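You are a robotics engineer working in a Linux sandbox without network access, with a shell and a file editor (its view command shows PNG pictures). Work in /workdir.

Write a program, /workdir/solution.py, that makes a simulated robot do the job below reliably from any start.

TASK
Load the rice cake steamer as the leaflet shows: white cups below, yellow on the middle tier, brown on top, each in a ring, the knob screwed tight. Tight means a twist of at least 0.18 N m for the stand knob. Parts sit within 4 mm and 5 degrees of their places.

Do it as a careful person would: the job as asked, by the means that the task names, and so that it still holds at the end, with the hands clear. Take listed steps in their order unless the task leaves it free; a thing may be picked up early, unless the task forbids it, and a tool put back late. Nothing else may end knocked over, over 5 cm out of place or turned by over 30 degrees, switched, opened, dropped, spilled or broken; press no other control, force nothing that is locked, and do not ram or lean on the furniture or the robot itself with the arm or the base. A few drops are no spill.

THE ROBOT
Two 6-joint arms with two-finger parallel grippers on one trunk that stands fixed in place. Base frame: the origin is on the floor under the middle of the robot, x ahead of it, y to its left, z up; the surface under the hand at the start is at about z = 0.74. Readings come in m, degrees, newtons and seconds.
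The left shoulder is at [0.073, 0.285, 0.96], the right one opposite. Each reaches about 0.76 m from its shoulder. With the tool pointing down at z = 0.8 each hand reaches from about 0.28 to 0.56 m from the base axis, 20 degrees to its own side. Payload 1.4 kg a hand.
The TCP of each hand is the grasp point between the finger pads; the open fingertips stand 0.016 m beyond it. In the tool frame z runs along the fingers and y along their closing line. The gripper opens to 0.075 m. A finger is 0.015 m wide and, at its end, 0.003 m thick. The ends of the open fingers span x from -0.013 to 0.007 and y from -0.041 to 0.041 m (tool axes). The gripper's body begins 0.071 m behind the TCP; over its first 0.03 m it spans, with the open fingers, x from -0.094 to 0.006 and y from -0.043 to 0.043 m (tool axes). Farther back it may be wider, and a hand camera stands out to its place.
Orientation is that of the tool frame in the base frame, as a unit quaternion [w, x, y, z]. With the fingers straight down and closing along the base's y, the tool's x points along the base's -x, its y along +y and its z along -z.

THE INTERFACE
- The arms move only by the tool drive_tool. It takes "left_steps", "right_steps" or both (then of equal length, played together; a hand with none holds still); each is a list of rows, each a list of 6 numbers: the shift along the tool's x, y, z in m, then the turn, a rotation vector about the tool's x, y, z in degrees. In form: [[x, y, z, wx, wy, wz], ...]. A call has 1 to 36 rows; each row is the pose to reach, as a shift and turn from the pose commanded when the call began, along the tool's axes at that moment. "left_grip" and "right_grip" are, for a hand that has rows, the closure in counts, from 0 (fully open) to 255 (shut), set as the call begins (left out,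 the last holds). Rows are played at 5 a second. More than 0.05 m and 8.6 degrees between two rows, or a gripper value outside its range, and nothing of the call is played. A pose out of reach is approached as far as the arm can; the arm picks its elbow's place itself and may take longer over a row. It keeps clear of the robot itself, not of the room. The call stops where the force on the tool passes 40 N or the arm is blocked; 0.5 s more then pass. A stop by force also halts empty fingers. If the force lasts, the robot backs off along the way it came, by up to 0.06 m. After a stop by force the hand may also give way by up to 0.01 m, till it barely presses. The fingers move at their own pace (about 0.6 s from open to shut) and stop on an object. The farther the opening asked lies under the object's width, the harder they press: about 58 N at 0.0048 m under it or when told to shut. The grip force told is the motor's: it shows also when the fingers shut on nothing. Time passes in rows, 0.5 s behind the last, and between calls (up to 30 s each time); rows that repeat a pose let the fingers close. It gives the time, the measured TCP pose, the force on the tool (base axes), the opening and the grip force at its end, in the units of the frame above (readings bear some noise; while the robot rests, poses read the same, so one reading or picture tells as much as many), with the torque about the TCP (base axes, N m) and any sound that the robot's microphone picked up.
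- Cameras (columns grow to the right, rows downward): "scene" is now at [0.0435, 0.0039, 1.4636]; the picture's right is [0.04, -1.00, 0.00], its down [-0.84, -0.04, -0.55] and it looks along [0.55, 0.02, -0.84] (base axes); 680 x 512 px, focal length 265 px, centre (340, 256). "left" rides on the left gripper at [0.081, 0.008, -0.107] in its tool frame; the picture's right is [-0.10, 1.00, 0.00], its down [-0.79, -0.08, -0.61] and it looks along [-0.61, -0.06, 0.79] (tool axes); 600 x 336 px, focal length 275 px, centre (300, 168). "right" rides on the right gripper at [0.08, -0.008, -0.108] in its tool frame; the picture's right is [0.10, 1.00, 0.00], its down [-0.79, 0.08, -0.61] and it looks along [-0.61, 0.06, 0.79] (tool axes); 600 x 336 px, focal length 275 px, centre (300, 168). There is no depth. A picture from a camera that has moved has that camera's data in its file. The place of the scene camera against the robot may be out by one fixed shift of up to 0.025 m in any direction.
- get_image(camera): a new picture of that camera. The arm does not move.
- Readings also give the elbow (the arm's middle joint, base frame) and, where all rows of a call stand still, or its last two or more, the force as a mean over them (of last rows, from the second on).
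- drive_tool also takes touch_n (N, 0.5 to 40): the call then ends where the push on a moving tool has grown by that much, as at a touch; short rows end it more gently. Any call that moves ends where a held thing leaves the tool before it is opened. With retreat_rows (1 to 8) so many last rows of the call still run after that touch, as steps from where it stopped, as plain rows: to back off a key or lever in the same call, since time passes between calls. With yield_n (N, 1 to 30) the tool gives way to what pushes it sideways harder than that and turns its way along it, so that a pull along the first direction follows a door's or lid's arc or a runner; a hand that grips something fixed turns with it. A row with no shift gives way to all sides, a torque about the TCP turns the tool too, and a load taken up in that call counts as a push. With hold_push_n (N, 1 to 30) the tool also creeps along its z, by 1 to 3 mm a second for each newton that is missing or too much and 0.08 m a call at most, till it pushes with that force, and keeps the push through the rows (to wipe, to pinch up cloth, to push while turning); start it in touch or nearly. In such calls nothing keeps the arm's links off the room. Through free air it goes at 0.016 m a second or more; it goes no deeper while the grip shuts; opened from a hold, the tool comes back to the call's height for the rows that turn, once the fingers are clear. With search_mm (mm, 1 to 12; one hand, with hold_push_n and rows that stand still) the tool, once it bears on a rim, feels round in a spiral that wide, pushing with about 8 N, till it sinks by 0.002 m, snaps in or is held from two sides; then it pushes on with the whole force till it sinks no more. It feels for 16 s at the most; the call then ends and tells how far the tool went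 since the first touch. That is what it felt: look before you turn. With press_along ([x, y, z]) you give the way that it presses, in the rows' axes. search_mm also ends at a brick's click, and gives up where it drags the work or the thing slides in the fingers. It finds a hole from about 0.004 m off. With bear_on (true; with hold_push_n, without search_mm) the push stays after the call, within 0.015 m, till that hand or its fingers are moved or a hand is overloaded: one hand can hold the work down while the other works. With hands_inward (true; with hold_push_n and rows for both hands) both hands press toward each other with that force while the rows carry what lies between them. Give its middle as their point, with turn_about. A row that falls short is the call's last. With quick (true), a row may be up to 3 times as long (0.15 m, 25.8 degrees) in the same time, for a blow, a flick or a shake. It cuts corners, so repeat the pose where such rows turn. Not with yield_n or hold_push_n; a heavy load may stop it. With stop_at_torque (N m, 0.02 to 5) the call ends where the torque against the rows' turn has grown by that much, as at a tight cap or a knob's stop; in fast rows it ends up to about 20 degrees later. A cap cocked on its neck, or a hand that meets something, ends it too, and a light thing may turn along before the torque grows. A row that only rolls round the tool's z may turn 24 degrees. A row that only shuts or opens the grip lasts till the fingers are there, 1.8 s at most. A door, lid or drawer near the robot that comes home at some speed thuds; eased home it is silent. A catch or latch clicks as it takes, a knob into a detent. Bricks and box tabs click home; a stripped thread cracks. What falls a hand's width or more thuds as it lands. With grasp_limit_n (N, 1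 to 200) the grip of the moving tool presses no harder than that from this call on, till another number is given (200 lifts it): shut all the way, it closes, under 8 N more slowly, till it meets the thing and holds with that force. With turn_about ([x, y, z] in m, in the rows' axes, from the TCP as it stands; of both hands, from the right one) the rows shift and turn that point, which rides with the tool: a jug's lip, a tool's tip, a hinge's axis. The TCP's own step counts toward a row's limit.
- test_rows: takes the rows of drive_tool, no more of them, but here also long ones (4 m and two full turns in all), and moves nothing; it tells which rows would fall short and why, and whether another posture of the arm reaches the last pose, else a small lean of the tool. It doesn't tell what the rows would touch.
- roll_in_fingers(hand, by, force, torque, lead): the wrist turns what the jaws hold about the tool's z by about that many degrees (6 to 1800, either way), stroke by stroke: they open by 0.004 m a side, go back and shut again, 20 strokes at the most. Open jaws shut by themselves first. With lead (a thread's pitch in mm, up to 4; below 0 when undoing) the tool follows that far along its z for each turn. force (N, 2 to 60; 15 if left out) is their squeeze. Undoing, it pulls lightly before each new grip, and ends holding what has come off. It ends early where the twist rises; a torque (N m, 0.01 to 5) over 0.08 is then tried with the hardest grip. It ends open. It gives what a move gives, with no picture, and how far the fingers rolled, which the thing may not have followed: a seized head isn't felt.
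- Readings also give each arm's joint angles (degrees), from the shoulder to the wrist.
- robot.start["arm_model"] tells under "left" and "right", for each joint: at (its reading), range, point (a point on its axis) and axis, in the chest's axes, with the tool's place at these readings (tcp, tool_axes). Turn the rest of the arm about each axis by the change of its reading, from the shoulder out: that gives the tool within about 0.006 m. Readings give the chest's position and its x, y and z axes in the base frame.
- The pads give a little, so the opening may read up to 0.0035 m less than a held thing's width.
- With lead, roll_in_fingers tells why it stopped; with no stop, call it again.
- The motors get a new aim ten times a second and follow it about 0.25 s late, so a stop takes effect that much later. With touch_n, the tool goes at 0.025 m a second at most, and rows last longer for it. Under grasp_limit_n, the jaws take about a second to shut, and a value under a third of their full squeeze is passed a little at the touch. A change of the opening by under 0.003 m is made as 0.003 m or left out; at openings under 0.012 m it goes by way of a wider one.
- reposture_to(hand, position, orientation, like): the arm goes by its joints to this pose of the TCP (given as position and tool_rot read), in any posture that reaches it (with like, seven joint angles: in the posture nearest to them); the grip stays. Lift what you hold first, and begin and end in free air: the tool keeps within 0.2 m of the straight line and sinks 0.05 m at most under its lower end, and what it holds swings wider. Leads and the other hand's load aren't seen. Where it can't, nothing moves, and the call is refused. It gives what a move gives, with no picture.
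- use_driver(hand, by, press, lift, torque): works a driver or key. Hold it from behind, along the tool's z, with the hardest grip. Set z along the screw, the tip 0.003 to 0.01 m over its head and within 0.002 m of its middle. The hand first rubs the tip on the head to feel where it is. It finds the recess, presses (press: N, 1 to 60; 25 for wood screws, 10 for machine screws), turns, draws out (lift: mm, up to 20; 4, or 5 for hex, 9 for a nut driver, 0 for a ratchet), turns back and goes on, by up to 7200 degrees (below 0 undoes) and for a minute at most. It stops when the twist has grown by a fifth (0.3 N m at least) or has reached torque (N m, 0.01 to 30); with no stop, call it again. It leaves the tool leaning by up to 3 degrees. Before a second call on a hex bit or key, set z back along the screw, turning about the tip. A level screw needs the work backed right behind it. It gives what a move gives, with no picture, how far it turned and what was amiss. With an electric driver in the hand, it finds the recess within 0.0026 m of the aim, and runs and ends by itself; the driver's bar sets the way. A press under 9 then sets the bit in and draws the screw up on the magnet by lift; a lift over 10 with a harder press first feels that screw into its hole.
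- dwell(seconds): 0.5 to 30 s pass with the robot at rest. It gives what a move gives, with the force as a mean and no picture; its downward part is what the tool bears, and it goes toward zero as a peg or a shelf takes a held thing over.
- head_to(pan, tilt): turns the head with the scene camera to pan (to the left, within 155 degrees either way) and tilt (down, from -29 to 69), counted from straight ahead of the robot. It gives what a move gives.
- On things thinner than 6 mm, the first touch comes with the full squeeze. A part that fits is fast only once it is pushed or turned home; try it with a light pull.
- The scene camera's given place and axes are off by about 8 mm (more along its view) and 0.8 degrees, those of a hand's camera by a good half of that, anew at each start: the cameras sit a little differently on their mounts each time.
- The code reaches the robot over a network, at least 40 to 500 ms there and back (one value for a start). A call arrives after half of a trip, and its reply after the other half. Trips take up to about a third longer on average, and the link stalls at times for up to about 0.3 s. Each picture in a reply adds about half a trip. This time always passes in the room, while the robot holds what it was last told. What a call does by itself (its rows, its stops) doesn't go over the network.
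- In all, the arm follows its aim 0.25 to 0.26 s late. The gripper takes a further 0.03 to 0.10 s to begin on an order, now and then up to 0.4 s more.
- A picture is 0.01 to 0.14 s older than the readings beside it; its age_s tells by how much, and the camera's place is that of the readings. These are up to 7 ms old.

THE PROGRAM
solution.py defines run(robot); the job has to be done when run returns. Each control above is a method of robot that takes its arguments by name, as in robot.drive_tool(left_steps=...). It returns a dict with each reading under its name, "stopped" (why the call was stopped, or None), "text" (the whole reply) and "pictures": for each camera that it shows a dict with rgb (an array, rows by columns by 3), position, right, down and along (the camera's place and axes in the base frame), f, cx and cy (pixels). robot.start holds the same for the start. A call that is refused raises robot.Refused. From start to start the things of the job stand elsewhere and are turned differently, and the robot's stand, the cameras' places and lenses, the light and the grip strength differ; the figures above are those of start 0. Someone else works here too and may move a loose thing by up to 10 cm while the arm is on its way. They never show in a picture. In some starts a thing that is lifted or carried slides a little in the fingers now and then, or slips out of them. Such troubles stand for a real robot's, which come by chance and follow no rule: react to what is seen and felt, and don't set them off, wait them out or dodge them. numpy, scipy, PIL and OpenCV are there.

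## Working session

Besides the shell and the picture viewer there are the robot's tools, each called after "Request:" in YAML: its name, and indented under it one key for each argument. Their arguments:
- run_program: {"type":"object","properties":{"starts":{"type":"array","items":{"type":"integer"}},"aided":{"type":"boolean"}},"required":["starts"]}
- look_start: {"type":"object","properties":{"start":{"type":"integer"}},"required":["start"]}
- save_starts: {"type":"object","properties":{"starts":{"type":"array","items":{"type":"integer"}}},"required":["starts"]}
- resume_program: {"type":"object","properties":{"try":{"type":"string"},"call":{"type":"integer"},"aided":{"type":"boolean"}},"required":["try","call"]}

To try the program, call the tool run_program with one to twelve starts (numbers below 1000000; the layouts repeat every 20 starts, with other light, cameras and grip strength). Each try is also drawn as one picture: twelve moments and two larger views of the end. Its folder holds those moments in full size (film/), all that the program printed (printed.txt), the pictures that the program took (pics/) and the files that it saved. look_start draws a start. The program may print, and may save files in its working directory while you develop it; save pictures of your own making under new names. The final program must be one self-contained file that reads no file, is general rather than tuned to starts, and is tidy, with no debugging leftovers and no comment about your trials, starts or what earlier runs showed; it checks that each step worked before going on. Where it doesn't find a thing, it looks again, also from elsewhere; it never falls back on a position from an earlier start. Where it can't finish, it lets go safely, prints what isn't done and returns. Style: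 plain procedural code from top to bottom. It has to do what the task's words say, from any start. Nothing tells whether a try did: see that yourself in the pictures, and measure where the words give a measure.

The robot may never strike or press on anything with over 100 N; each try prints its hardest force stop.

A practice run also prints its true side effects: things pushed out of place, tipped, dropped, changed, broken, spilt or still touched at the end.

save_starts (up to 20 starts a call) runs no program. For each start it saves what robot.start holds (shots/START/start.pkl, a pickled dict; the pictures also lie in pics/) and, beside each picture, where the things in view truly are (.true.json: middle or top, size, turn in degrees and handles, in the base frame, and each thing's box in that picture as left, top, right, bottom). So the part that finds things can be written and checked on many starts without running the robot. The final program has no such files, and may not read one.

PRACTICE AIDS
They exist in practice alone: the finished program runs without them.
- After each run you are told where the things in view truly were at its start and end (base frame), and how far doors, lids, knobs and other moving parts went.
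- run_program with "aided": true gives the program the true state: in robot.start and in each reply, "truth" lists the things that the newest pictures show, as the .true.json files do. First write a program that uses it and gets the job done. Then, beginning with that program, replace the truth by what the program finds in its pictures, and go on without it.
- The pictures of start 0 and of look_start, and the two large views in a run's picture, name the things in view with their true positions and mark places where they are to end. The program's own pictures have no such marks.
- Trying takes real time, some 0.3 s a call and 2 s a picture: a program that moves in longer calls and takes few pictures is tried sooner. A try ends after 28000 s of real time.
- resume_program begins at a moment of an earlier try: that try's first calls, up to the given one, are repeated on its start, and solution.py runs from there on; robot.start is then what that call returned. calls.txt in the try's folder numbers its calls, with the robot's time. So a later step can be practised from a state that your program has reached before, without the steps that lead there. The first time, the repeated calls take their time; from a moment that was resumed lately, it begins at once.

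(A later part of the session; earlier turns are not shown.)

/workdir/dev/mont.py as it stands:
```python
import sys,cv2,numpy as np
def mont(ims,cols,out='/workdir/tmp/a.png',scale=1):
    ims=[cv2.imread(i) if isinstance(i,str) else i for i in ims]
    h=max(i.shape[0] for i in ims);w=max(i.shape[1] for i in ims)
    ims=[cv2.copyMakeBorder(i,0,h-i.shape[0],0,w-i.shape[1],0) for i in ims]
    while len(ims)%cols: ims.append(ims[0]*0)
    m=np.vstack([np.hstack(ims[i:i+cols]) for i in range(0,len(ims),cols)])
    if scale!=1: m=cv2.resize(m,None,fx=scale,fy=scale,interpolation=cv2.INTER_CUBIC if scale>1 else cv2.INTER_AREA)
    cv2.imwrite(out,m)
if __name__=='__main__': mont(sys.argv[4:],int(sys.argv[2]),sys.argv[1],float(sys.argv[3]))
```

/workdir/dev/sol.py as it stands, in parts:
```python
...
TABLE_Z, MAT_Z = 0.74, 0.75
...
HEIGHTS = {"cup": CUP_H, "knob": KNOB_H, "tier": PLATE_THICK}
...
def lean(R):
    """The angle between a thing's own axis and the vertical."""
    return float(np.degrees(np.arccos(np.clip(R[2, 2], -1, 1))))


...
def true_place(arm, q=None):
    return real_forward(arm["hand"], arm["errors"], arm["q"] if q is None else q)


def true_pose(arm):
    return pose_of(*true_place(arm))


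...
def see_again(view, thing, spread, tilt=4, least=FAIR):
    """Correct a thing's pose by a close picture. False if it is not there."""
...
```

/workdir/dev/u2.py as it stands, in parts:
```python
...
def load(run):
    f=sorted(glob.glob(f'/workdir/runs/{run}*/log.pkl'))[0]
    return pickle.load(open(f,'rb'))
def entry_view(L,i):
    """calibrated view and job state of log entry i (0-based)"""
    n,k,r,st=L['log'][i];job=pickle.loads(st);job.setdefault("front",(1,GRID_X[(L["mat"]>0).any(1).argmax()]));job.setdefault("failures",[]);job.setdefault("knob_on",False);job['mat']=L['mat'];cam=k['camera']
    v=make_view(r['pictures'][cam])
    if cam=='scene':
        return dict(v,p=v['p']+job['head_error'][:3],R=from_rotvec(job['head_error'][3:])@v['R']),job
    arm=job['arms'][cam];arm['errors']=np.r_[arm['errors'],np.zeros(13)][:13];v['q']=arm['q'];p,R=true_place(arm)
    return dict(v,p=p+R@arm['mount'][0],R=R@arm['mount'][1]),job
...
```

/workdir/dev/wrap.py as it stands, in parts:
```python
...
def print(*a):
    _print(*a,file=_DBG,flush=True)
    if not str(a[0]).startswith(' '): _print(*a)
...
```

```bash
cd /workdir; grep -H "stopped in row" runs/04[5-9]*/debug.txt runs/05*/debug.txt | cut -c1-170; cat parts/30_space.py | sed -n 1,183p; cat parts/60_plan.py
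```

```text
runs/045_start151/debug.txt:  [53] drive_tool stopped in row 7 (left hand): the held thing left the tool; the commanded pose is now the measured one ['stopped in row 7 (l
runs/046_start152/debug.txt:  [87] drive_tool stopped in row 6 (left hand): the held thing left the tool; the commanded pose is now the measured one ['stopped in row 6 (l
runs/047_start160/debug.txt:  [79] drive_tool stopped in row 7 (right hand): the held thing left the tool; the commanded pose is now the measured one ['stopped in row 7 (
runs/047_start160/debug.txt:  [597] drive_tool stopped in row 22 (left hand): the torque grew by the amount asked; the commanded pose is now the measured one ['stopped in
runs/047_start160/debug.txt:  [636] drive_tool stopped in row 20 (left hand): the torque grew by the amount asked; the commanded pose is now the measured one ['stopped in
runs/047_start160/debug.txt:  [675] drive_tool stopped in row 10 (left hand): the torque grew by the amount asked; the commanded pose is now the measured one ['stopped in
runs/047_start161/debug.txt:  [598] drive_tool stopped in row 19 (left hand): the torque grew by the amount asked; the commanded pose is now the measured one ['stopped in
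runs/047_start161/debug.txt:  [623] drive_tool stopped in row 9 (left hand): the torque grew by the amount asked; the commanded pose is now the measured one ['stopped in 
runs/047_start163/debug.txt:  [309] drive_tool stopped in row 7 (left hand): the held thing left the tool; the commanded pose is now the measured one ['stopped in row 7 (
runs/047_start163/debug.txt:  [660] drive_tool stopped in row 9 (left hand): the torque grew by the amount asked; the commanded pose is now the measured one ['stopped in 
runs/047_start163/debug.txt:  [685] drive_tool stopped in row 18 (left hand): the torque grew by the amount asked; the commanded pose is now the measured one ['stopped in
runs/047_start163/debug.txt:  [710] drive_tool stopped in row 17 (left hand): the torque grew by the amount asked; the commanded pose is now the measured one ['stopped in
runs/047_start171/debug.txt:  [470] drive_tool stopped in row 8 (right hand): the held thing left the tool; the commanded pose is now the measured one ['stopped in row 8 
runs/047_start171/debug.txt:  [668] drive_tool stopped in row 6 (left hand): the torque grew by the amount asked; the commanded pose is now the measured one ['stopped in 
runs/047_start172/debug.txt:  [630] drive_tool stopped in row 8 (left hand): the torque grew by the amount asked; the commanded pose is now the measured one ['stopped in 
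runs/047_start173/debug.txt:  [622] drive_tool stopped in row 4 (left hand): the torque grew by the amount asked; the commanded pose is now the measured one ['stopped in 
runs/047_start174/debug.txt:  [314] drive_tool stopped in row 7 (left hand): the held thing left the tool; the commanded pose is now the measured one ['stopped in row 7 (
runs/047_start174/debug.txt:  [613] drive_tool stopped in row 8 (left hand): the torque grew by the amount asked; the commanded pose is now the measured one ['stopped in 
runs/047_start175/debug.txt:  [536] drive_tool stopped in row 6 (right hand): the held thing left the tool; the commanded pose is now the measured one ['stopped in row 6 
runs/047_start175/debug.txt:  [760] drive_tool stopped in row 7 (left hand): the torque grew by the amount asked; the commanded pose is now the measured one ['stopped in 
runs/047_start177/debug.txt:  [257] drive_tool stopped in row 12 (right hand): the held thing left the tool; the commanded pose is now the measured one ['stopped in row 1
runs/047_start177/debug.txt:  [658] drive_tool stopped in row 3 (left hand): the torque grew by the amount asked; the commanded pose is now the measured one ['stopped in 
runs/047_start177/debug.txt:  [691] drive_tool stopped in row 4 (left hand): the torque grew by the amount asked; the commanded pose is now the measured one ['stopped in 
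runs/047_start178/debug.txt:  [590] drive_tool stopped in row 4 (left hand): the torque grew by the amount asked; the commanded pose is now the measured one ['stopped in 
runs/047_start179/debug.txt:  [245] drive_tool stopped in row 8 (left hand): the held thing left the tool; the commanded pose is now the measured one ['stopped in row 8 (
runs/047_start179/debug.txt:  [397] drive_tool stopped in row 7 (left hand): the held thing left the tool; the commanded pose is now the measured one ['stopped in row 7 (
runs/047_start179/debug.txt:  [709] drive_tool stopped in row 8 (left hand): the torque grew by the amount asked; the commanded pose is now the measured one ['stopped in 
runs/048_start162/debug.txt:  [634] drive_tool stopped in row 5 (left hand): the torque grew by the amount asked; the commanded pose is now the measured one ['stopped in 
runs/048_start176/debug.txt:  [635] drive_tool stopped in row 9 (left hand): the torque grew by the amount asked; the commanded pose is now the measured one ['stopped in 
runs/048_start176/debug.txt:  [660] drive_tool stopped in row 19 (left hand): the torque grew by the amount asked; the commanded pose is now the measured one ['stopped in
runs/048_start178/debug.txt:  [757] drive_tool stopped in row 17 (left hand): the torque grew by the amount asked; the commanded pose is now the measured one ['stopped in
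runs/048_start178/debug.txt:  [838] drive_tool stopped in row 17 (left hand): the torque grew by the amount asked; the commanded pose is now the measured one ['stopped in
runs/048_start178/debug.txt:  [863] drive_tool stopped in row 9 (left hand): the torque grew by the amount asked; the commanded pose is now the measured one ['stopped in 
runs/048_start179/debug.txt:  [692] drive_tool stopped in row 10 (left hand): the torque grew by the amount asked; the commanded pose is now the measured one ['stopped in
runs/049_start163/debug.txt:  [433] drive_tool stopped in row 7 (left hand): the held thing left the tool; the commanded pose is now the measured one ['stopped in row 7 (
runs/049_start163/debug.txt:  [836] drive_tool stopped in row 15 (left hand): the torque grew by the amount asked; the commanded pose is now the measured one ['stopped in
runs/049_start164/debug.txt:  [564] drive_tool stopped in row 5 (left hand): the torque grew by the amount asked; the commanded pose is now the measured one ['stopped in 
runs/049_start165/debug.txt:  [516] drive_tool stopped in row 7 (left hand): the held thing left the tool; the commanded pose is now the measured one ['stopped in row 7 (
runs/049_start165/debug.txt:  [693] drive_tool stopped in row 9 (left hand): the torque grew by the amount asked; the commanded pose is now the measured one ['stopped in 
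runs/049_start166/debug.txt:  [531] drive_tool stopped in row 20 (left hand): the torque grew by the amount asked; the commanded pose is now the measured one ['stopped in
runs/049_start166/debug.txt:  [577] drive_tool stopped in row 20 (left hand): the torque grew by the amount asked; the commanded pose is now the measured one ['stopped in
runs/049_start166/debug.txt:  [665] drive_tool stopped in row 20 (left hand): the torque grew by the amount asked; the commanded pose is now the measured one ['stopped in
runs/049_start166/debug.txt:  [690] drive_tool stopped in row 17 (left hand): the torque grew by the amount asked; the commanded pose is now the measured one ['stopped in
runs/049_start167/debug.txt:  [605] drive_tool stopped in row 5 (left hand): the torque grew by the amount asked; the commanded pose is now the measured one ['stopped in 
runs/049_start168/debug.txt:  [561] drive_tool stopped in row 4 (left hand): the torque grew by the amount asked; the commanded pose is now the measured one ['stopped in 
runs/049_start169/debug.txt:  [565] drive_tool stopped in row 7 (left hand): the torque grew by the amount asked; the commanded pose is now the measured one ['stopped in 
runs/049_start170/debug.txt:  [604] drive_tool stopped in row 17 (left hand): the torque grew by the amount asked; the commanded pose is now the measured one ['stopped in
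runs/049_start177/debug.txt:  [73] drive_tool stopped in row 6 (left hand): the held thing left the tool; the commanded pose is now the measured one ['stopped in row 6 (l
runs/049_start177/debug.txt:  [109] drive_tool stopped in row 9 (left hand): the held thing left the tool; the commanded pose is now the measured one ['stopped in row 9 (
runs/049_start177/debug.txt:  [238] drive_tool stopped in row 8 (left hand): the held thing left the tool; the commanded pose is now the measured one ['stopped in row 8 (
runs/049_start177/debug.txt:  [492] drive_tool stopped in row 7 (left hand): the arm was blocked; the commanded pose is now the measured one ['stops so far: 1', 'stopped 
runs/049_start180/debug.txt:  [641] drive_tool stopped in row 11 (left hand): the torque grew by the amount asked; the commanded pose is now the measured one ['stopped in
runs/049_start180/debug.txt:  [666] drive_tool stopped in row 12 (left hand): the torque grew by the amount asked; the commanded pose is now the measured one ['stopped in
runs/049_start180/debug.txt:  [691] drive_tool stopped in row 10 (left hand): the torque grew by the amount asked; the commanded pose is now the measured one ['stopped in
runs/049_start180/debug.txt:  [716] drive_tool stopped in row 15 (left hand): the torque grew by the amount asked; the commanded pose is now the measured one ['stopped in
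runs/049_start180/debug.txt:  [741] drive_tool stopped in row 12 (left hand): the torque grew by the amount asked; the commanded pose is now the measured one ['stopped in
runs/049_start181/debug.txt:  [355] drive_tool stopped in row 6 (left hand): the held thing left the tool; the commanded pose is now the measured one ['stopped in row 6 (
runs/049_start181/debug.txt:  [370] drive_tool stopped in row 7 (left hand): the held thing left the tool; the commanded pose is now the measured one ['stopped in row 7 (
runs/049_start181/debug.txt:  [541] drive_tool stopped in row 6 (left hand): the held thing left the tool; the commanded pose is now the measured one ['stopped in row 6 (
runs/049_start181/debug.txt:  [557] drive_tool stopped in row 6 (left hand): the held thing left the tool; the commanded pose is now the measured one ['stopped in row 6 (
runs/049_start181/debug.txt:  [730] drive_tool stopped in row 10 (left hand): the torque grew by the amount asked; the commanded pose is now the measured one ['stopped in
runs/049_start182/debug.txt:  [355] drive_tool stopped in row 7 (right hand): the held thing left the tool; the commanded pose is now the measured one ['heard: thud', 'st
runs/049_start182/debug.txt:  [440] drive_tool stopped in row 7 (right hand): the held thing left the tool; the commanded pose is now the measured one ['stopped in row 7 
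runs/049_start182/debug.txt:  [690] drive_tool stopped in row 7 (left hand): the torque grew by the amount asked; the commanded pose is now the measured one ['stopped in 
runs/051_start109/debug.txt:  [574] drive_tool stopped in row 5 (left hand): the torque grew by the amount asked; the commanded pose is now the measured one ['stopped in 
runs/051_start184/debug.txt:  [545] drive_tool stopped in row 7 (left hand): the torque grew by the amount asked; the commanded pose is now the measured one ['stopped in 
runs/051_start186/debug.txt:  [262] drive_tool stopped in row 8 (left hand): the held thing left the tool; the commanded pose is now the measured one ['stopped in row 8 (
runs/051_start186/debug.txt:  [395] drive_tool stopped in row 7 (left hand): the held thing left the tool; the commanded pose is now the measured one ['stopped in row 7 (
runs/051_start186/debug.txt:  [729] drive_tool stopped in row 10 (left hand): the torque grew by the amount asked; the commanded pose is now the measured one ['stopped in
runs/051_start188/debug.txt:  [559] drive_tool stopped in row 6 (left hand): the torque grew by the amount asked; the commanded pose is now the measured one ['stopped in 
runs/051_start189/debug.txt:  [563] drive_tool stopped in row 8 (right hand): the torque grew by the amount asked; the commanded pose is now the measured one ['stopped in
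runs/051_start191/debug.txt:  [596] drive_tool stopped in row 8 (left hand): the torque grew by the amount asked; the commanded pose is now the measured one ['stopped in 
runs/051_start192/debug.txt:  [619] drive_tool stopped in row 4 (left hand): the torque grew by the amount asked; the commanded pose is now the measured one ['stopped in 
runs/051_start193/debug.txt:  [644] drive_tool stopped in row 4 (left hand): the torque grew by the amount asked; the commanded pose is now the measured one ['stopped in 
runs/051_start193/debug.txt:  [676] drive_tool stopped in row 18 (left hand): the torque grew by the amount asked; the commanded pose is now the measured one ['stopped in
runs/051_start195/debug.txt:  [710] drive_tool stopped in row 18 (left hand): the torque grew by the amount asked; the commanded pose is now the measured one ['stopped in
runs/051_start195/debug.txt:  [735] drive_tool stopped in row 21 (left hand): the torque grew by the amount asked; the commanded pose is now the measured one ['stopped in
runs/051_start195/debug.txt:  [760] drive_tool stopped in row 9 (left hand): the torque grew by the amount asked; the commanded pose is now the measured one ['stopped in 
runs/051_start197/debug.txt:  [479] drive_tool stopped in row 6 (left hand): the arm was blocked; the commanded pose is now the measured one ['stops so far: 1', 'stopped 
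runs/051_start197/debug.txt:  [803] drive_tool stopped in row 5 (left hand): the torque grew by the amount asked; the commanded pose is now the measured one ['stops so fa
runs/051_start198/debug.txt:  [784] drive_tool stopped in row 6 (left hand): the torque grew by the amount asked; the commanded pose is now the measured one ['stopped in 
runs/051_start199/debug.txt:  [285] drive_tool stopped in row 7 (right hand): the held thing left the tool; the commanded pose is now the measured one ['stopped in row 7 
runs/051_start199/debug.txt:  [522] drive_tool stopped in row 7 (left hand): the force on the tool passed its limit at 40 N (the readings are from after the stop); the co
runs/051_start199/debug.txt:  [690] drive_tool stopped in row 6 (left hand): the torque grew by the amount asked; the commanded pose is now the measured one ['stops so fa
# ---------------------------------------------------------------- free space

def hand_points(hand, opening):
    """Points on the surface of the fingers, gripper and camera, in tool axes."""
    half, points = opening / 2, []
    for z in np.linspace(0.016, -0.056, 10):
        back = np.interp(z, [-0.06, -0.02, 0, 0.016], [-0.075, -0.033, -0.019, -0.011])
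        thick = np.interp(z, [-0.06, -0.045, -0.012, 0.016], [0.024, 0.021, 0.007, 0.003])
        xs = np.linspace(back, 0.007, int((0.007 - back) / 0.01) + 2)
        points += [(x, s * (half + thick), z) for s in (-1, 1) for x in xs]
        points += [(x, s * half, z) for s in (-1, 1) for x in (back, 0.007)]
< truncated lines 96-143 >
...   post = (KNOB_R, POST_TOP + KNOB_H - KNOB_LEAD_IN) if job["knob_on"] else (POST_R, POST_TOP)
    found = [(*plate[:2], PLATE_R, plate[2] + RING_H), (*plate[:2], SLEEVE_R, plate[2] + SLEEVE_H), (*plate[:2], *post)]
    found += [(*ring_place(job, ring)[:2], CUP_R, plate[2] + CUP_H) for ring in job["filled"]]
    for thing in job["things"]:
        (x, y, z), slope = middle_of(thing), np.sin(np.radians(lean(thing["R"])))
        radius, top = RADII[thing["kind"]][0], z + abs(thing["p"][2] - z)
        if thing["kind"] == "tier":
            found.append((x, y, radius, top + RING_H + slope * (0.025 if thing is skip else radius)))
            found += [(x, y, SLEEVE_R, top + SLEEVE_H)] * (thing is not skip)
        elif thing is not skip:
            found.append((x, y, radius + 0.004 * slope, top + radius * slope))
    return np.array(found + job["clutter"])


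def clearances(job, arm, poses, points, cylinders):
    """The gaps between the given points (or the wrist's motor) and the room: a row a pose, a column an obstacle."""
    R = axes_of(poses)
    q = inverse(arm["hand"], poses[:, :3], R)
    link = turn(2, q[:, 0]) @ turn(1, q[:, 1] + q[:, 2] + q[:, 3] - 180)
    cloud = np.concatenate([points @ R.transpose(0, 2, 1),
                            WRIST_BODY @ link.transpose(0, 2, 1) - (R @ WRIST_TO_TCP)[:, None]], 1) + poses[:, None, :3]
    x, y, z = cloud.astype(np.float32).transpose(2, 0, 1)
    back = job["back"][np.clip((y - GRID_Y[0]) / GRID, 0, len(GRID_Y) - 1).astype(int)]
    columns = [gap.min(1) for gap in (z - MAT_Z + 0.006, np.maximum(x - 0.17, z - 0.865), y - job["wall"],
                                      0.866 * (back - x) + 0.5 * (z - TABLE_Z))]
    for cx, cy, radius, top in cylinders:
        near = (np.hypot(poses[:, 0] - cx, poses[:, 1] - cy) < radius + 0.22) & (z.min(1) < top + 0.04)
        columns.append(np.full(len(poses), 0.04))
        if near.any():
            out, over = np.hypot(x[near] - cx, y[near] - cy) - radius, z[near] - top
            columns[-1][near] = np.where((out > 0) & (over > 0), np.hypot(out, over), np.maximum(out, over)).min(1)
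    return np.minimum(np.stack(columns, 1), 0.04)


def to_polar(hand, pose):
    offset = pose[:3] - SHOULDER[hand]
    return np.r_[np.hypot(*offset[:2]), bearing(offset), pose[2], wrap(pose[3] - bearing(offset)), pose[4:]]


def from_polar(hand, polar):
    r, a = polar[..., 0], np.radians(polar[..., 1])
    return np.stack([SHOULDER[hand][0] + r * np.cos(a), SHOULDER[hand][1] + r * np.sin(a), polar[..., 2],
                     polar[..., 1] + polar[..., 3], polar[..., 4], polar[..., 5]], -1)


def leg_length(a, b):
    """The way between two polar poses, with a turn of 7 degrees counted as 0.04 m."""
    d = b - a
    shift = np.linalg.norm([d[0], np.radians(d[1]) * max(a[0], b[0]), d[2]])
    return max(shift, np.linalg.norm([d[1] + d[3], d[4], d[5]]) * 0.04 / 7)


def grow_route(start, end, low, high, free_share, rng):
    """Grow two random trees, from the start and from the end, till they meet; give the corners between, or None."""
    trees = [([start], [None]), ([end], [None])]
    for step in range(700):
        nodes = trees[step % 2][0]
        target = rng.uniform(low, high)
        if rng.random() < 0.5:
            node = nodes[rng.integers(len(nodes))]
            target = np.clip(node + rng.normal(size=6) * 0.04 / POLAR_SCALE * (rng.random(6) < 0.5), low, high)
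        for joining, (nodes, parents) in enumerate((trees[step % 2], trees[1 - step % 2])):
            near = np.linalg.norm((nodes - target) * POLAR_SCALE, axis=1).argmin()
            share = free_share(nodes[near], target)
            if share < 0.1:
                break
            target = nodes[near] + (1 if share == 1 else 0.7 * share) * (target - nodes[near])
            nodes.append(target)
            parents.append(near)
            if joining and share == 1:
                halves = [[len(nodes) - 1] for nodes, _ in trees]
                for half, (_, parents) in zip(halves, trees):
                    while half[-1]:
                        half.append(parents[half[-1]])
                return [trees[0][0][i] for i in halves[0][::-1]] + [trees[1][0][i] for i in halves[1][1:]]
    return None


def shorten(route, free_share, rng):
    """Drop corners from a route, and pull the others toward the line between their neighbours."""
    for _ in range(5):
        i = 0
        while i < len(route) - 2:
            reach = next((j for j in range(len(route) - 1, i + 1, -1) if free_share(route[i], route[j]) == 1), i + 1)
            route, i = route[:i + 1] + route[reach:], i + 1
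        for i in list(range(1, len(route) - 1)) * 5:
            between = route[i - 1] + rng.uniform(0.2, 0.8) * (route[i + 1] - route[i - 1])
            corner = route[i] + rng.uniform(0.2, 1) * (between - route[i]) * (rng.random(6) < 0.5)
            if free_share(route[i - 1], corner) == free_share(corner, route[i + 1]) == 1:
                route[i] = corner
    return route


def plan_route(job, arm, goal, opening):
    """The corners (polar poses) of a short, clear route that keeps a load well over the table, or None."""
    hand, points, cylinders = arm["hand"], body_points(arm, opening), obstacles(job)
    start, end = to_polar(hand, true_pose(arm)), to_polar(hand, goal)
    ends = from_polar(hand, np.array([start, end]))
    end_gaps, end_room = clearances(job, arm, ends, points, cylinders), joint_room(arm, ends)

    def free_share(a, b):
        poses = from_polar(hand, np.linspace(a, b, int(np.linalg.norm((b - a) * POLAR_SCALE) / 0.01) + 2)[1:])
        away = np.linalg.norm(poses[:, None, :3] - ends[:, :3], axis=2)
        away += 0.001 * abs(wrap(poses[:, None, 3] - ends[:, 3]))
        needed = (np.minimum(end_gaps - 0.002, 0.01) + 10 * margin * np.maximum(away[..., None] - 0.03, 0)).min(1)
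        free = joint_room(arm, poses) > np.minimum((end_room - 0.5 + 20 * away).min(1), 1)
        if arm["held"] is not None:
            depth = (from_front(job, ends) - 0.015 + 0.3 * np.minimum(away, 0.2)).min(1)
            free &= from_front(job, poses) > np.minimum(depth, inward)
        free &= (clearances(job, arm, poses, points, cylinders) >= np.minimum(needed, margin)).all(1)
        return 1 if free.all() else free.argmin() / len(free)

    low = np.clip(np.minimum(start, end) - [0.12, 20, 0.01, 45, 0, 0], [0.2, *[-180] * 5], [0.3, 180, 2, 180, 90, 90])
    high = np.maximum(np.maximum(start, end) + [0.03, 20, 0.05, 45, 0, 0], [0, -180, 1.0, -180, -90, -90])
    rng = np.random.default_rng(int(arm["reply"]["time_s"] * 10))
    for margin, inward, tip in ((0.022, 0.1, 0), (0.015, 0.07, 0), (0.015, 0.03, 0), (0.009, -1, 0), (0.012, 0, 1)):
        slant = np.eye(6)[4] * (15 if arm["held"] is None else tip * CARRY_SLANTS[arm["held"]["kind"]])
        route = [start, end]
        if free_share(start, end) < 1:
            route = grow_route(start, end, low - slant, high + slant, free_share, rng)
        if route is not None:
            return shorten(route, free_share, rng)
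    return None


# ---------------------------------------------------------------- choosing a grip

def pose_at(point, angles, tool_point=GRIP_POINT):
    """The poses with these angles that put a point of the tool at a point of the room."""
    angles = np.asarray(angles, float)
    R = axes_of(np.concatenate([np.zeros(angles.shape), angles], -1))
    return np.concatenate([point - R @ tool_point, angles], -1)


def opening_for(thing):
    """How wide the fingers open to take a thing: less than usual where it stands in a cramped place."""
    return OPENINGS[thing["kind"]] - 0.008 * thing.get("cramped", False)


def rate_poses(job, arm, poses, opening, skip=None, lift=HOVER):
    """A mark for each working pose, from its room to move and its gap to other things; under 0 is unfit."""
    marks, points, cylinders = np.full(len(poses), -9.0), hand_points(arm["hand"], opening), obstacles(job, skip)
    room = np.minimum(joint_room(arm, poses), joint_room(arm, raised(poses, lift)) + 1)
    fit, tips = room > 0, points[:, 2] > -0.005
    if fit.any():
        gap = np.minimum(clearances(job, arm, poses[fit], points[~tips], cylinders),
                         clearances(job, arm, raised(poses[fit], 0.008), points[tips], cylinders)).min(1)
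        marks[fit] = np.minimum(np.minimum(room[fit] / 10, 1), np.minimum((gap - 0.002) / 0.01, 1))
    return marks


def rate_grips(job, arm, poses, opening, skip=None, lift=HOVER):
    """As rate_poses, but marked down: an awkward hand, a camera over the robot's base, a pose like a failed one."""
    marks = rate_poses(job, arm, poses, opening, skip, lift)
    heading, tilt = wrap(poses[:, 3] - bearing(poses - np.r_[SHOULDER[arm["hand"]], 0, 0, 0])), poses[:, 4]
    favour = 1 - abs(heading) / 900 - abs(tilt - 5) / 150 - 0.3 * (tilt > 35)
    favour *= np.where((poses[:, :3] + axes_of(poses) @ arm["mount"][0])[:, 0] < 0.17, 0.3, 1)
    for hand, pose in job["failures"]:
        alike = (np.linalg.norm(poses[:, :3] - pose[:3], axis=1) < 0.02) & (hand == arm["hand"])
        favour *= 1 - alike * np.where(abs(wrap(poses[:, 3] - pose[3])) + abs(tilt - pose[4]) < 30, 0.5, 0.1)
    return marks * np.where(marks > 0, np.maximum(favour, 0.01), 1)


def grip_table(job, arm, point, opening, skip=None, lift=HOVER):
    """Poses that grip at a point, and their marks, in rows of one tilt and columns of one heading."""
    tilt, heading = np.meshgrid(TILTS, HEADINGS, indexing="ij")
    poses = pose_at(point, np.dstack([bearing(point - SHOULDER[arm["hand"]]) + heading, tilt, 0 * tilt]))
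    return poses, rate_grips(job, arm, poses.reshape(-1, 6), opening, skip, lift).reshape(tilt.shape)


def best_grips(job, arm, point, kind, thing=None, lift=HOVER):
    """For each tilt, the best pose for taking or leaving a thing that is gripped at this point, and its mark."""
    poses, marks = grip_table(job, arm, point, opening_for(thing) if thing else OPENINGS[kind], thing, lift)
    return poses[np.arange(len(TILTS)), marks.argmax(1)], marks.max(1)


def righting_grip(job, arm, thing):
    """The best angles to grip a thing across its width however it lies, so as to right it, and their mark."""
    heading, tilt = (grid.ravel() for grid in np.meshgrid(np.arange(0, 360, 6.0), np.arange(-180, 180, 5.0)))
    angles = pose_of(np.zeros(3), thing["R"] @ turn(2, heading) @ turn(1, -tilt) @ DOWN)[:, 3:]
    fit = (angles[:, 1] >= TILTS[0]) & (angles[:, 1] <= TILTS[-1] + 11) & (abs(angles[:, 2]) < 13)
    marks = rate_grips(job, arm, pose_at(grip_place(thing), angles[fit]), opening_for(thing), thing)
    left_over = np.maximum(abs(tilt[fit] - 7) - 30 - 90 * (lean(thing["R"]) > UPTURNED), 0)
    marks *= (1 - abs(angles[fit, 2]) / 60) / (1 + (left_over / 20) ** 2)
    return angles[fit][marks.argmax()], marks.max()


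def crosswise_grip(job, arm, thing):
    """The best angles to grip a lying thing round its middle, from end to end if need be, and their mark."""
    middle = grip_place(dict(thing, grip=-HEIGHTS[thing["kind"]] / 2))
    poses, marks = grip_table(job, arm, middle, opening_for(thing), thing)
    skew = (axes_of(poses)[..., 1] @ thing["R"][:, 2]) ** 2
    marks *= 0.08 * (1 - 2 * skew * (1 - skew))
    return poses.reshape(-1, 6)[marks.argmax(), 3:], marks.max()


def is_lying(thing):
    return FALLEN < lean(thing["R"]) < UPTURNED


def grip_place(thing):
    """Where a thing is gripped: on its axis, but a lying knob just over it, so that the fingertips clear the mat."""
    over = 0.004 if thing["kind"] == "knob" and is_lying(thing) else 0
    return thing["p"] + thing.get("grip", GRIP_HEIGHTS[thing["kind"]]) * thing["R"][:, 2] + over * UP


def standing_grip(kind, spot):
    """Where a thing is gripped that stands upright on a spot."""
    return spot + UP * (HEIGHTS[kind] + GRIP_HEIGHTS[kind])


def best_pair(takes, leaves):
    """The mark of the best tilt for taking a thing and leaving it, and the angles for both."""
    marks = np.minimum(takes[1], leaves[1])
    return marks.max(), takes[0][marks.argmax(), 3:], leaves[0][marks.argmax(), 3:]


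def spot_cost(job, spot, near):
    """A place's distance from a given one, and more for lying close to the table's front edge."""
    return flat_distance(spot, near) + 2 * max(0.08 - from_front(job, spot), 0)


def free_spots(job, near, radius, gap, count):
    """Places on the mat for a thing of some radius, with a gap all round, the nearest to a given place first."""
    step = 12 if gap > 0.01 else 6
    X, Y = np.meshgrid(GRID_X[::step], GRID_Y[::step], indexing="ij")
    free = (job["mat"][::step, ::step] > min(radius, 0.04) + gap - 0.008) & (X + radius < job["back"][::step])
    for x, y, size, _ in obstacles(job):
        free &= np.hypot(X - x, Y - y) > size + radius + gap
    spots = np.c_[X[free], Y[free], np.full(free.sum(), MAT_Z)]
    return sorted(spots, key=lambda spot: spot_cost(job, spot, near))[:count]


def plan_move(job, things, seats):
    """The best move of one of these things to one of the seats {name: place}, or to a stop on the mat, or None.

    It is (arm, thing, angles to take it, angles to leave it, the seat's name or None, the place).
    """
    if not things:
        return None
    kind, arms = things[0]["kind"], job["arms"]
    takes = {(hand, i): best_grips(job, arms[hand], grip_place(thing), kind, thing)
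             for hand in HANDS for i, thing in enumerate(things)}
    able = [hand for hand in HANDS if kind != "knob" or plan_stroke(job, arms[hand])] or HANDS
    leaves = {(hand, name): best_grips(job, arms[hand], standing_grip(kind, seat), kind, lift=0.035)
              for hand in able for name, seat in seats.items()}
    ease = {name: max(leaves[hand, name][1].max() for hand in able) for name in seats}
    options = []
    for (hand, i), grips in takes.items():
        for name, seat in seats.items() if hand in able else []:
            mark, first, last = best_pair(grips, leaves[hand, name])
            if mark > max(0.1, min(0.45, 0.8 * ease[name], 0.8 * max(takes[h, i][1].max() for h in HANDS))):
                options.append((mark - 1.5 * ease[name], (arms[hand], things[i], first, last, name, seat)))
    for spot in [] if options else free_spots(job, np.array([0.42, 0.02]), CUP_R, 0.02, 40):
        there = {hand: best_grips(job, arms[hand], standing_grip(kind, spot), kind) for hand in HANDS}
        onward = max(best_pair(there[hand], leave)[0] for (hand, _), leave in leaves.items())
        for (hand, i), grips in takes.items():
            mark, first, last = best_pair(grips, there[hand])
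            if mark > 0 and onward > 0.1:
                worth = min(mark, onward) + 0.2 * (mark + onward)
                options.append((worth, (arms[hand], things[i], first, last, None, spot)))
        if options and max(option[0] for option in options) > 0.95:
            break
    return max(options, key=lambda option: option[0])[1] if options else None
```

```bash
cd /workdir; awk -F'[][]' '$2>=470 && $2<=482' runs/051_start197/debug.txt | grep -v 'plan_stroke\|see_top True\|notice fresh\|stops so far: 1.\]$' | cut -c1-150; awk -F'[][]' '$2>=484 && $2<=494' runs/049_start177/debug.txt | grep -v 'plan_stroke\|see_top True\|notice fresh\|stops so far: 1.\]$' | cut -c1-150; cat > dev/t113.py <<'E'
from u2 import *
for f in sorted(glob.glob('/workdir/runs/051*/log.pkl')+glob.glob('/workdir/runs/049*/log.pkl')):
    L=pickle.load(open(f,'rb'));zs={'cup':[],'knob':[]};prev=None
    for i,(n,k,r,st) in enumerate(L['log']):
        if n=='drive_tool' and 'grasp_limit_n' in k:
            job=pickle.loads(st);h='left' if 'left_steps' in k else 'right';arm=job['arms'][h]
            if arm['held'] is not None or not job['things']: continue
            p,R=true_place(arm);t=min(job['things'],key=lambda t:np.linalg.norm(t['p']-p))
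            if t['kind']=='tier' or np.linalg.norm(t['p']-p)>0.03 or lean(t['R'])>12 or t is prev or t['p'][2]>0.79: continue
            tips=np.array([[x,y,0.016] for x in (-0.011,0.007) for y in (-.02,.02)])@R.T+p
            zs[t['kind']].append((h[0],round(1000*(t['p'][2]-MAT_Z-HEIGHTS[t['kind']]),1),round(1000*(tips[:,2].min()-MAT_Z),1)))
    c=[z[1] for z in zs['cup'] if z[0]=='l' and z[1]>-7]
    print(f.split('/')[3],'left cups z %.1f +- %.1f'%(np.mean(c),np.std(c)),'knob',[(a,float(b),float(c)) for a,b,c in zs['knob']])
E
cd dev; python3 t113.py
```

```text
  [470] check_ring True 0.69 [ 0.  -0.1 -2.7] lean 1.2 (0.1s)
  [470] check_ring True 0.74 [ 0.1  0.3 -3.6] lean 1.3 (0.0s)
  [470] check_ring True 0.48 [-0.2 -0.2 -1.9] lean 0.3 (0.0s)
  [470] check_ring True 0.61 [ 2.4  1.2 -3.7] lean 2.2 (0.0s)
  [470] fill_rings True (13.4s)
  [475] trim True n=1 from [0.7 2.9] z -0.2 to [-0.2  1.1]
  [479] drive_tool stopped in row 6 (left hand): the arm was blocked; the commanded pose is now the measured one ['stops so far: 1', 'stopped in row 6
  [479] straight False off [-11.1   6.1  -8.2] room 57.7 (0.0s)
  [481] straight True off [ 5.6 -0.6 13.1] room 50.6 (0.0s)
  [485] check_ring True 0.52 [-0.3  0.1 -2.2] lean 2.5 (0.1s)
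  [485] fill_rings True (14.7s)
  [489] trim True n=0 from [0.5 1.7] z 1.3 to [0.5 1.7]
  [492] drive_tool stopped in row 7 (left hand): the arm was blocked; the commanded pose is now the measured one ['stops so far: 1', 'stopped in row 7
  [492] straight False off [-6.   3.5 -7.5] room 56.5 (0.0s)
  [493] straight True off [-0.3  2.9 14.5] room 26.7 (0.0s)Traceback (most recent call last):
  File "/workdir/dev/t113.py", line 6, in <module>
    job=pickle.loads(st);h='left' if 'left_steps' in k else 'right';arm=job['arms'][h]
TypeError: a bytes-like object is required, not 'NoneType'
```

```bash
cd /workdir; cat > dev/t113.py <<'E'
from u2 import *
for f in sorted(glob.glob('/workdir/runs/051*/log.pkl')+glob.glob('/workdir/runs/049*/log.pkl')):
    L=pickle.load(open(f,'rb'));zs={'cup':[],'knob':[]};last=None;done=set()
    for i,(n,k,r,st) in enumerate(L['log']):
        if n=='get_image' and k['camera']!='scene': last=i
        if n=='drive_tool' and 'grasp_limit_n' in k and last not in done and last and i-last<14:
            done.add(last);h=L['log'][last][1]['camera']
            job=pickle.loads(L['log'][last][3]);arm=job['arms'][h]
            if h!='left' or arm['held'] is not None or not job['things']: continue
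            v,job=entry_view(L,last);arm=job['arms'][h]
            p,R=true_place(arm);t=min(job['things'],key=lambda t:np.linalg.norm(t['p']-p))
            if t['kind']=='tier' or np.linalg.norm(t['p']-p)>0.03 or lean(t['R'])>12 or t['p'][2]>0.79: continue
            if t['kind']=='cup' and len(zs['cup'])>2: continue
            z0=t['p'][2];see_again(v,t,0.004)
            zs[t['kind']].append((round(1000*(z0-MAT_Z-HEIGHTS[t['kind']]),1),round(1000*(t['p'][2]-MAT_Z-HEIGHTS[t['kind']]),1),round(true_pose(arm)[4])))
    c=[z[1] for z in zs['cup'] if z[1]>-8]
    print(f.split('/')[3],'left cups z',np.array(c),'knob',[(float(a),float(b),float(c)) for a,b,c in zs['knob']],flush=True)
E
cd dev; python3 t113.py
```

```text
049_start163 left cups z [-1.3 -0.4 -2.1] knob [(-2.1, -2.6, 34.0)]
049_start164 left cups z [-1.3 -1.7] knob [(-0.3, -1.5, 5.0)]
049_start165 left cups z [-2.7 -0.4 -2.8] knob [(-0.8, -2.0, 10.0)]
049_start166 left cups z [-0.3 -2.8 -0.8] knob [(-1.4, -1.4, 24.0)]
049_start167 left cups z [-1.8 -1.5 -2.9] knob [(0.4, -1.3, 5.0)]
049_start168 left cups z [-1.8 -0.9 -0.9] knob [(0.5, 0.5, 10.0)]
049_start169 left cups z [-1.2 -1. ] knob [(-3.4, -2.8, -25.0)]
049_start170 left cups z [-2.3 -2.8 -0. ] knob [(-2.5, -2.9, 14.0)]
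049_start177 left cups z [-1.5 -1.1 -3.2] knob []
049_start180 left cups z [-1.1 -2.1 -0.6] knob [(-1.0, -1.5, 29.0)]
049_start181 left cups z [-1.1 -1.9 -3.6] knob [(-2.1, -2.3, 19.0)]
049_start182 left cups z [-1.1 -0.5 -0.9] knob [(-1.1, -1.4, 15.0)]
051_start109 left cups z [-1.4 -2.1 -1.2] knob [(-1.0, -0.7, -10.0), (-0.4, -0.9, 10.0)]
051_start184 left cups z [-0.6] knob [(-2.0, -2.5, 5.0)]
051_start186 left cups z [-1.2 -1.3 -1.5] knob [(-0.5, -1.1, 24.0)]
051_start188 left cups z [-2.7 -1.7 -2. ] knob [(-3.1, -2.3, 9.0)]
051_start189 left cups z [-0.6 -0.7 -1.3] knob []
051_start191 left cups z [-2.4 -2. ] knob [(-2.4, -2.6, 9.0)]
051_start192 left cups z [-1.2 -0.8 -0.7] knob [(-2.5, -2.1, 9.0)]
051_start193 left cups z [-0.5  1.3 -0.8] knob [(-1.8, -1.8, 5.0)]
051_start195 left cups z [-1.5 -1.9 -2.3] knob [(-2.0, -2.2, 24.0)]
051_start197 left cups z [-1.6 -2.1 -2.3] knob [(-1.9, -2.5, 19.0)]
051_start198 left cups z [-0.4 -2.7 -0.3] knob [(-2.8, -1.0, -1.0), (-1.4, -1.6, 15.0)]
051_start199 left cups z [-0.2 -0.7 -1. ] knob [(-5.5, -7.3, -27.0), (-4.6, -7.1, -20.0)]
```

```bash
cd /workdir; grep -H "check_ring False" runs/0[345]*/debug.txt | cut -c1-130; echo; grep -h "check_ring True" runs/04[79]*/debug.txt runs/051*/debug.txt | sed 's/.*True \([0-9.]*\) .*lean \([0-9.]*\).*/\1 \2/' | awk '{n++; if($2>3.5) print}END{print n}' | tr '\n' ';'; awk -F'[][]' '$2>=586 && $2<=660' runs/051_start189/debug.txt | grep -v 'plan_stroke\|see_top True\|notice fresh' | cut -c1-150
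```

```text
runs/034_start77/debug.txt:  [573] check_ring False 0.56 [-0.3  1.4  0.5] lean 6.0 (0.1s)
runs/035_start115/debug.txt:  [300] check_ring False 0.67 [-0.8 -0.   0.9] lean 6.0 (0.0s)
runs/035_start115/debug.txt:  [590] check_ring False 0.48 [-1.6  1.4  0.1] lean 5.2 (0.0s)
runs/035_start115/debug.txt:  [615] check_ring False 0.51 [-2.2  1.1  0.8] lean 6.4 (0.0s)
runs/035_start115/debug.txt:  [640] check_ring False 0.48 [-2.5  0.4  0.9] lean 5.9 (0.0s)
runs/035_start115/debug.txt:  [665] check_ring False 0.48 [-1.3  1.7  0.6] lean 6.2 (0.0s)
runs/035_start115/debug.txt:  [688] check_ring False 0.48 [-1.7  1.3  0.5] lean 5.8 (0.1s)
runs/035_start115/debug.txt:  [713] check_ring False 0.50 [-2.1  0.6  0.8] lean 6.6 (0.1s)
runs/035_start115/debug.txt:  [736] check_ring False 0.46 [-2.1  0.9  0.9] lean 7.4 (0.0s)
runs/035_start115/debug.txt:  [758] check_ring False 0.50 [-0.7  1.7  0.5] lean 6.7 (0.0s)
runs/035_start115/debug.txt:  [779] check_ring False 0.52 [-1.9  0.6  0.8] lean 6.2 (0.1s)
runs/035_start115/debug.txt:  [806] check_ring False 0.45 [-1.5  1.6  0.6] lean 7.1 (0.0s)
runs/035_start80/debug.txt:  [619] check_ring False 0.65 [-0.4  0.4  1.5] lean 8.7 (0.1s)
runs/035_start80/debug.txt:  [818] check_ring False 0.52 [ 1.  -0.1  1.4] lean 11.1 (0.0s)
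runs/035_start87/debug.txt:  [284] check_ring False 0.46 [-2.3  5.6 -2.1] lean 11.1 (0.1s)
runs/035_start95/debug.txt:  [473] check_ring False 0.67 [-0.1 -0.9  0.9] lean 9.6 (0.1s)
runs/036_start115/debug.txt:  [281] check_ring False 0.69 [-1.2 -1.3 -3.8] lean 13.1 (0.0s)
runs/036_start115/debug.txt:  [652] check_ring False 0.54 [ 7.1  3.4 -0.2] lean 1.2 (0.1s)
runs/036_start78/debug.txt:  [318] check_ring False 0.65 [-0.1 -0.   0.4] lean 10.4 (0.1s)
runs/038_start74/debug.txt:  [62] check_ring False 0.56 [-0.4 -0.5  0. ] lean 4.9 (0.1s)
runs/038_start82/debug.txt:  [87] check_ring False 0.60 [ 0.2 -0.3  0.4] lean 10.7 (0.1s)
runs/039_start22/debug.txt:  [163] check_ring False 0.55 [ 0.3 -0.6  0.2] lean 10.2 (0.1s)
runs/039_start47/debug.txt:  [236] check_ring False 0.48 [-0.4 -0.8 -2.6] lean 4.5 (0.0s)
runs/043_start145/debug.txt:  [512] check_ring False 0.60 [-1.   0.6 -4.1] lean 6.2 (0.1s)
runs/043_start147/debug.txt:  [409] check_ring False 0.60 [-0.2  0.5 -3.7] lean 5.5 (0.1s)
runs/043_start148/debug.txt:  [143] check_ring False 0.47 [-1.4  1.  -0. ] lean 5.3 (0.0s)
runs/043_start148/debug.txt:  [309] check_ring False 0.58 [-0.7 -0.4 -0.4] lean 4.6 (0.0s)
runs/045_start154/debug.txt:  [140] check_ring False 0.55 [0.2 0.3 0.8] lean 7.7 (0.1s)
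runs/047_start179/debug.txt:  [71] check_ring False 0.44 [0.1 0.6 1.8] lean 7.3 (0.1s)
runs/049_start166/debug.txt:  [219] check_ring False 0.62 [-0.6 -0.6  0. ] lean 6.0 (0.1s)
runs/049_start167/debug.txt:  [277] check_ring False 0.60 [-0.7  1.2  0.2] lean 11.1 (0.1s)
runs/049_start180/debug.txt:  [165] check_ring False 0.45 [-0.1  0.5 -0.4] lean 5.0 (0.1s)
runs/049_start182/debug.txt:  [146] check_ring False 0.62 [ 0.2 -0.2  2.2] lean 7.6 (0.1s)
runs/050_start169/debug.txt:  [6] check_ring False 0.61 [-11.9  -4.5  -6.4] lean 21.3 (0.1s)
runs/051_start184/debug.txt:  [565] check_ring False 0.43 [-0.2  0.5 -0.3] lean 6.8 (0.0s)
runs/051_start184/debug.txt:  [591] check_ring False 0.42 [-1.1 -0.5 -0. ] lean 5.1 (0.1s)
runs/051_start189/debug.txt:  [588] check_ring False 0.43 [-0.  -0.3  0.2] lean 5.0 (0.1s)
runs/051_start189/debug.txt:  [632] check_ring False 0.45 [-0.3  0.2 -0.1] lean 4.9 (0.0s)
runs/051_start191/debug.txt:  [148] check_ring False 0.58 [-0.3  0.1  1.8] lean 7.3 (0.1s)
runs/051_start192/debug.txt:  [68] check_ring False 0.60 [-1.5  0.1 -0.6] lean 5.3 (0.1s)
runs/051_start192/debug.txt:  [647] check_ring False 0.52 [-0.2 -0.6 -0.5] lean 6.8 (0.0s)

0.64 3.6;0.68 3.6;0.66 4.2;0.55 3.9;0.58 3.8;0.62 4.2;0.68 3.7;0.62 3.7;0.61 3.8;0.64 3.6;0.68 4.0;0.65 4.4;0.57 4.4;0.46 4.2;0.58 3.7;0.61 4.1;0.49 3.6;0.76 4.3;0.46 3.9;0.48 3.6;0.52 4.0;0.70 4.3;0.72 3.6;0.58 4.0;0.46 3.7;0.56 3.7;902;  [588] check_ring True 0.67 [-0.1  0.3  0.5] lean 1.9 (0.1s)
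  [588] check_ring False 0.43 [-0.  -0.3  0.2] lean 5.0 (0.1s)
  [588] check_ring True 0.61 [-0.3  0.4  0. ] lean 0.2 (0.1s)
  [588] check_ring None 0.64 [ 0.5 -0.4  0.2] lean 1.3 (0.1s)
  [591] check_ring True 0.58 [ 0.3 -0.4  0.2] lean 0.5 (0.1s)
  [591] plan_move left brown [0.404 0.018 0.883] take [-39.  10.] leave [-54.  10.] ring 3 (0.1s)
  [594] see_again  True 0.52 [-1.2  0.2 -0.1] lean 5.4
  [597] see_again  False 0.38 [-0.  -0.9 -0.3] lean 4.6
  [598] take FAILED (1.5s)
  [606] survey True n=1 missing [] (4.3s)
  [606] plan_move right brown [0.403 0.017 0.884] take [-25.  15.] leave [-32.  15.] ring 3 (0.1s)
  [611] see_again  True 0.52 [-0.4 -0.8 -1.3] lean 2.5
  [614] see_again  True 0.39 [-0.9  0.8 -0.3] lean 1.3
  [614] trim True n=0 from [-0.5  0. ] z 0.0 to [-0.5  0. ]
  [621] see_again held True 0.60 [ 3.1 -1.4 -3.3] lean 0.8
  [622] trim True n=0 from [0.2 0.6] z 7.8 to [0.2 0.6]
  [623] sink n=1 off [ 0.2 -0.9 -3. ]
  [627] check_ring True 0.45 [-2.3  1.3  0.3] lean 1.2 (0.1s)
  [632] check_ring True 0.68 [-0.1  0.3  0.2] lean 0.1 (0.1s)
  [632] check_ring True 0.67 [-0.8  0.5  0.4] lean 0.5 (0.0s)
  [632] check_ring None 0.60 [ 0.5 -0.4  0.2] lean 1.3 (0.0s)
  [632] check_ring False 0.45 [-0.3  0.2 -0.1] lean 4.9 (0.0s)
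  [635] check_ring True 0.58 [ 0.2 -0.8 -0.1] lean 1.3 (0.1s)
  [635] plan_move right brown [0.403 0.017 0.883] take [-25.  15.] leave [-25.  15.] ring 3 (0.1s)
  [639] see_again  True 0.54 [-0.8 -0.3 -3.9] lean 4.1
  [642] see_again  False 0.36 [ 0.5 -0.4  1.8] lean 0.5
  [643] take FAILED (1.4s)
  [650] survey True n=1 missing [] (3.1s)
  [650] plan_move left brown [0.402 0.017 0.883] take [-77.  10.] leave [-77.  10.] ring 3 (0.1s)
  [653] see_again  True 0.73 [-0.2  0.4 -0.1] lean 0.4
  [656] see_again  True 0.78 [-0.  -0.2 -0.6] lean 1.2
  [656] trim True n=0 from [-0.8 -0.2] z 0.0 to [-0.8 -0.2]
```

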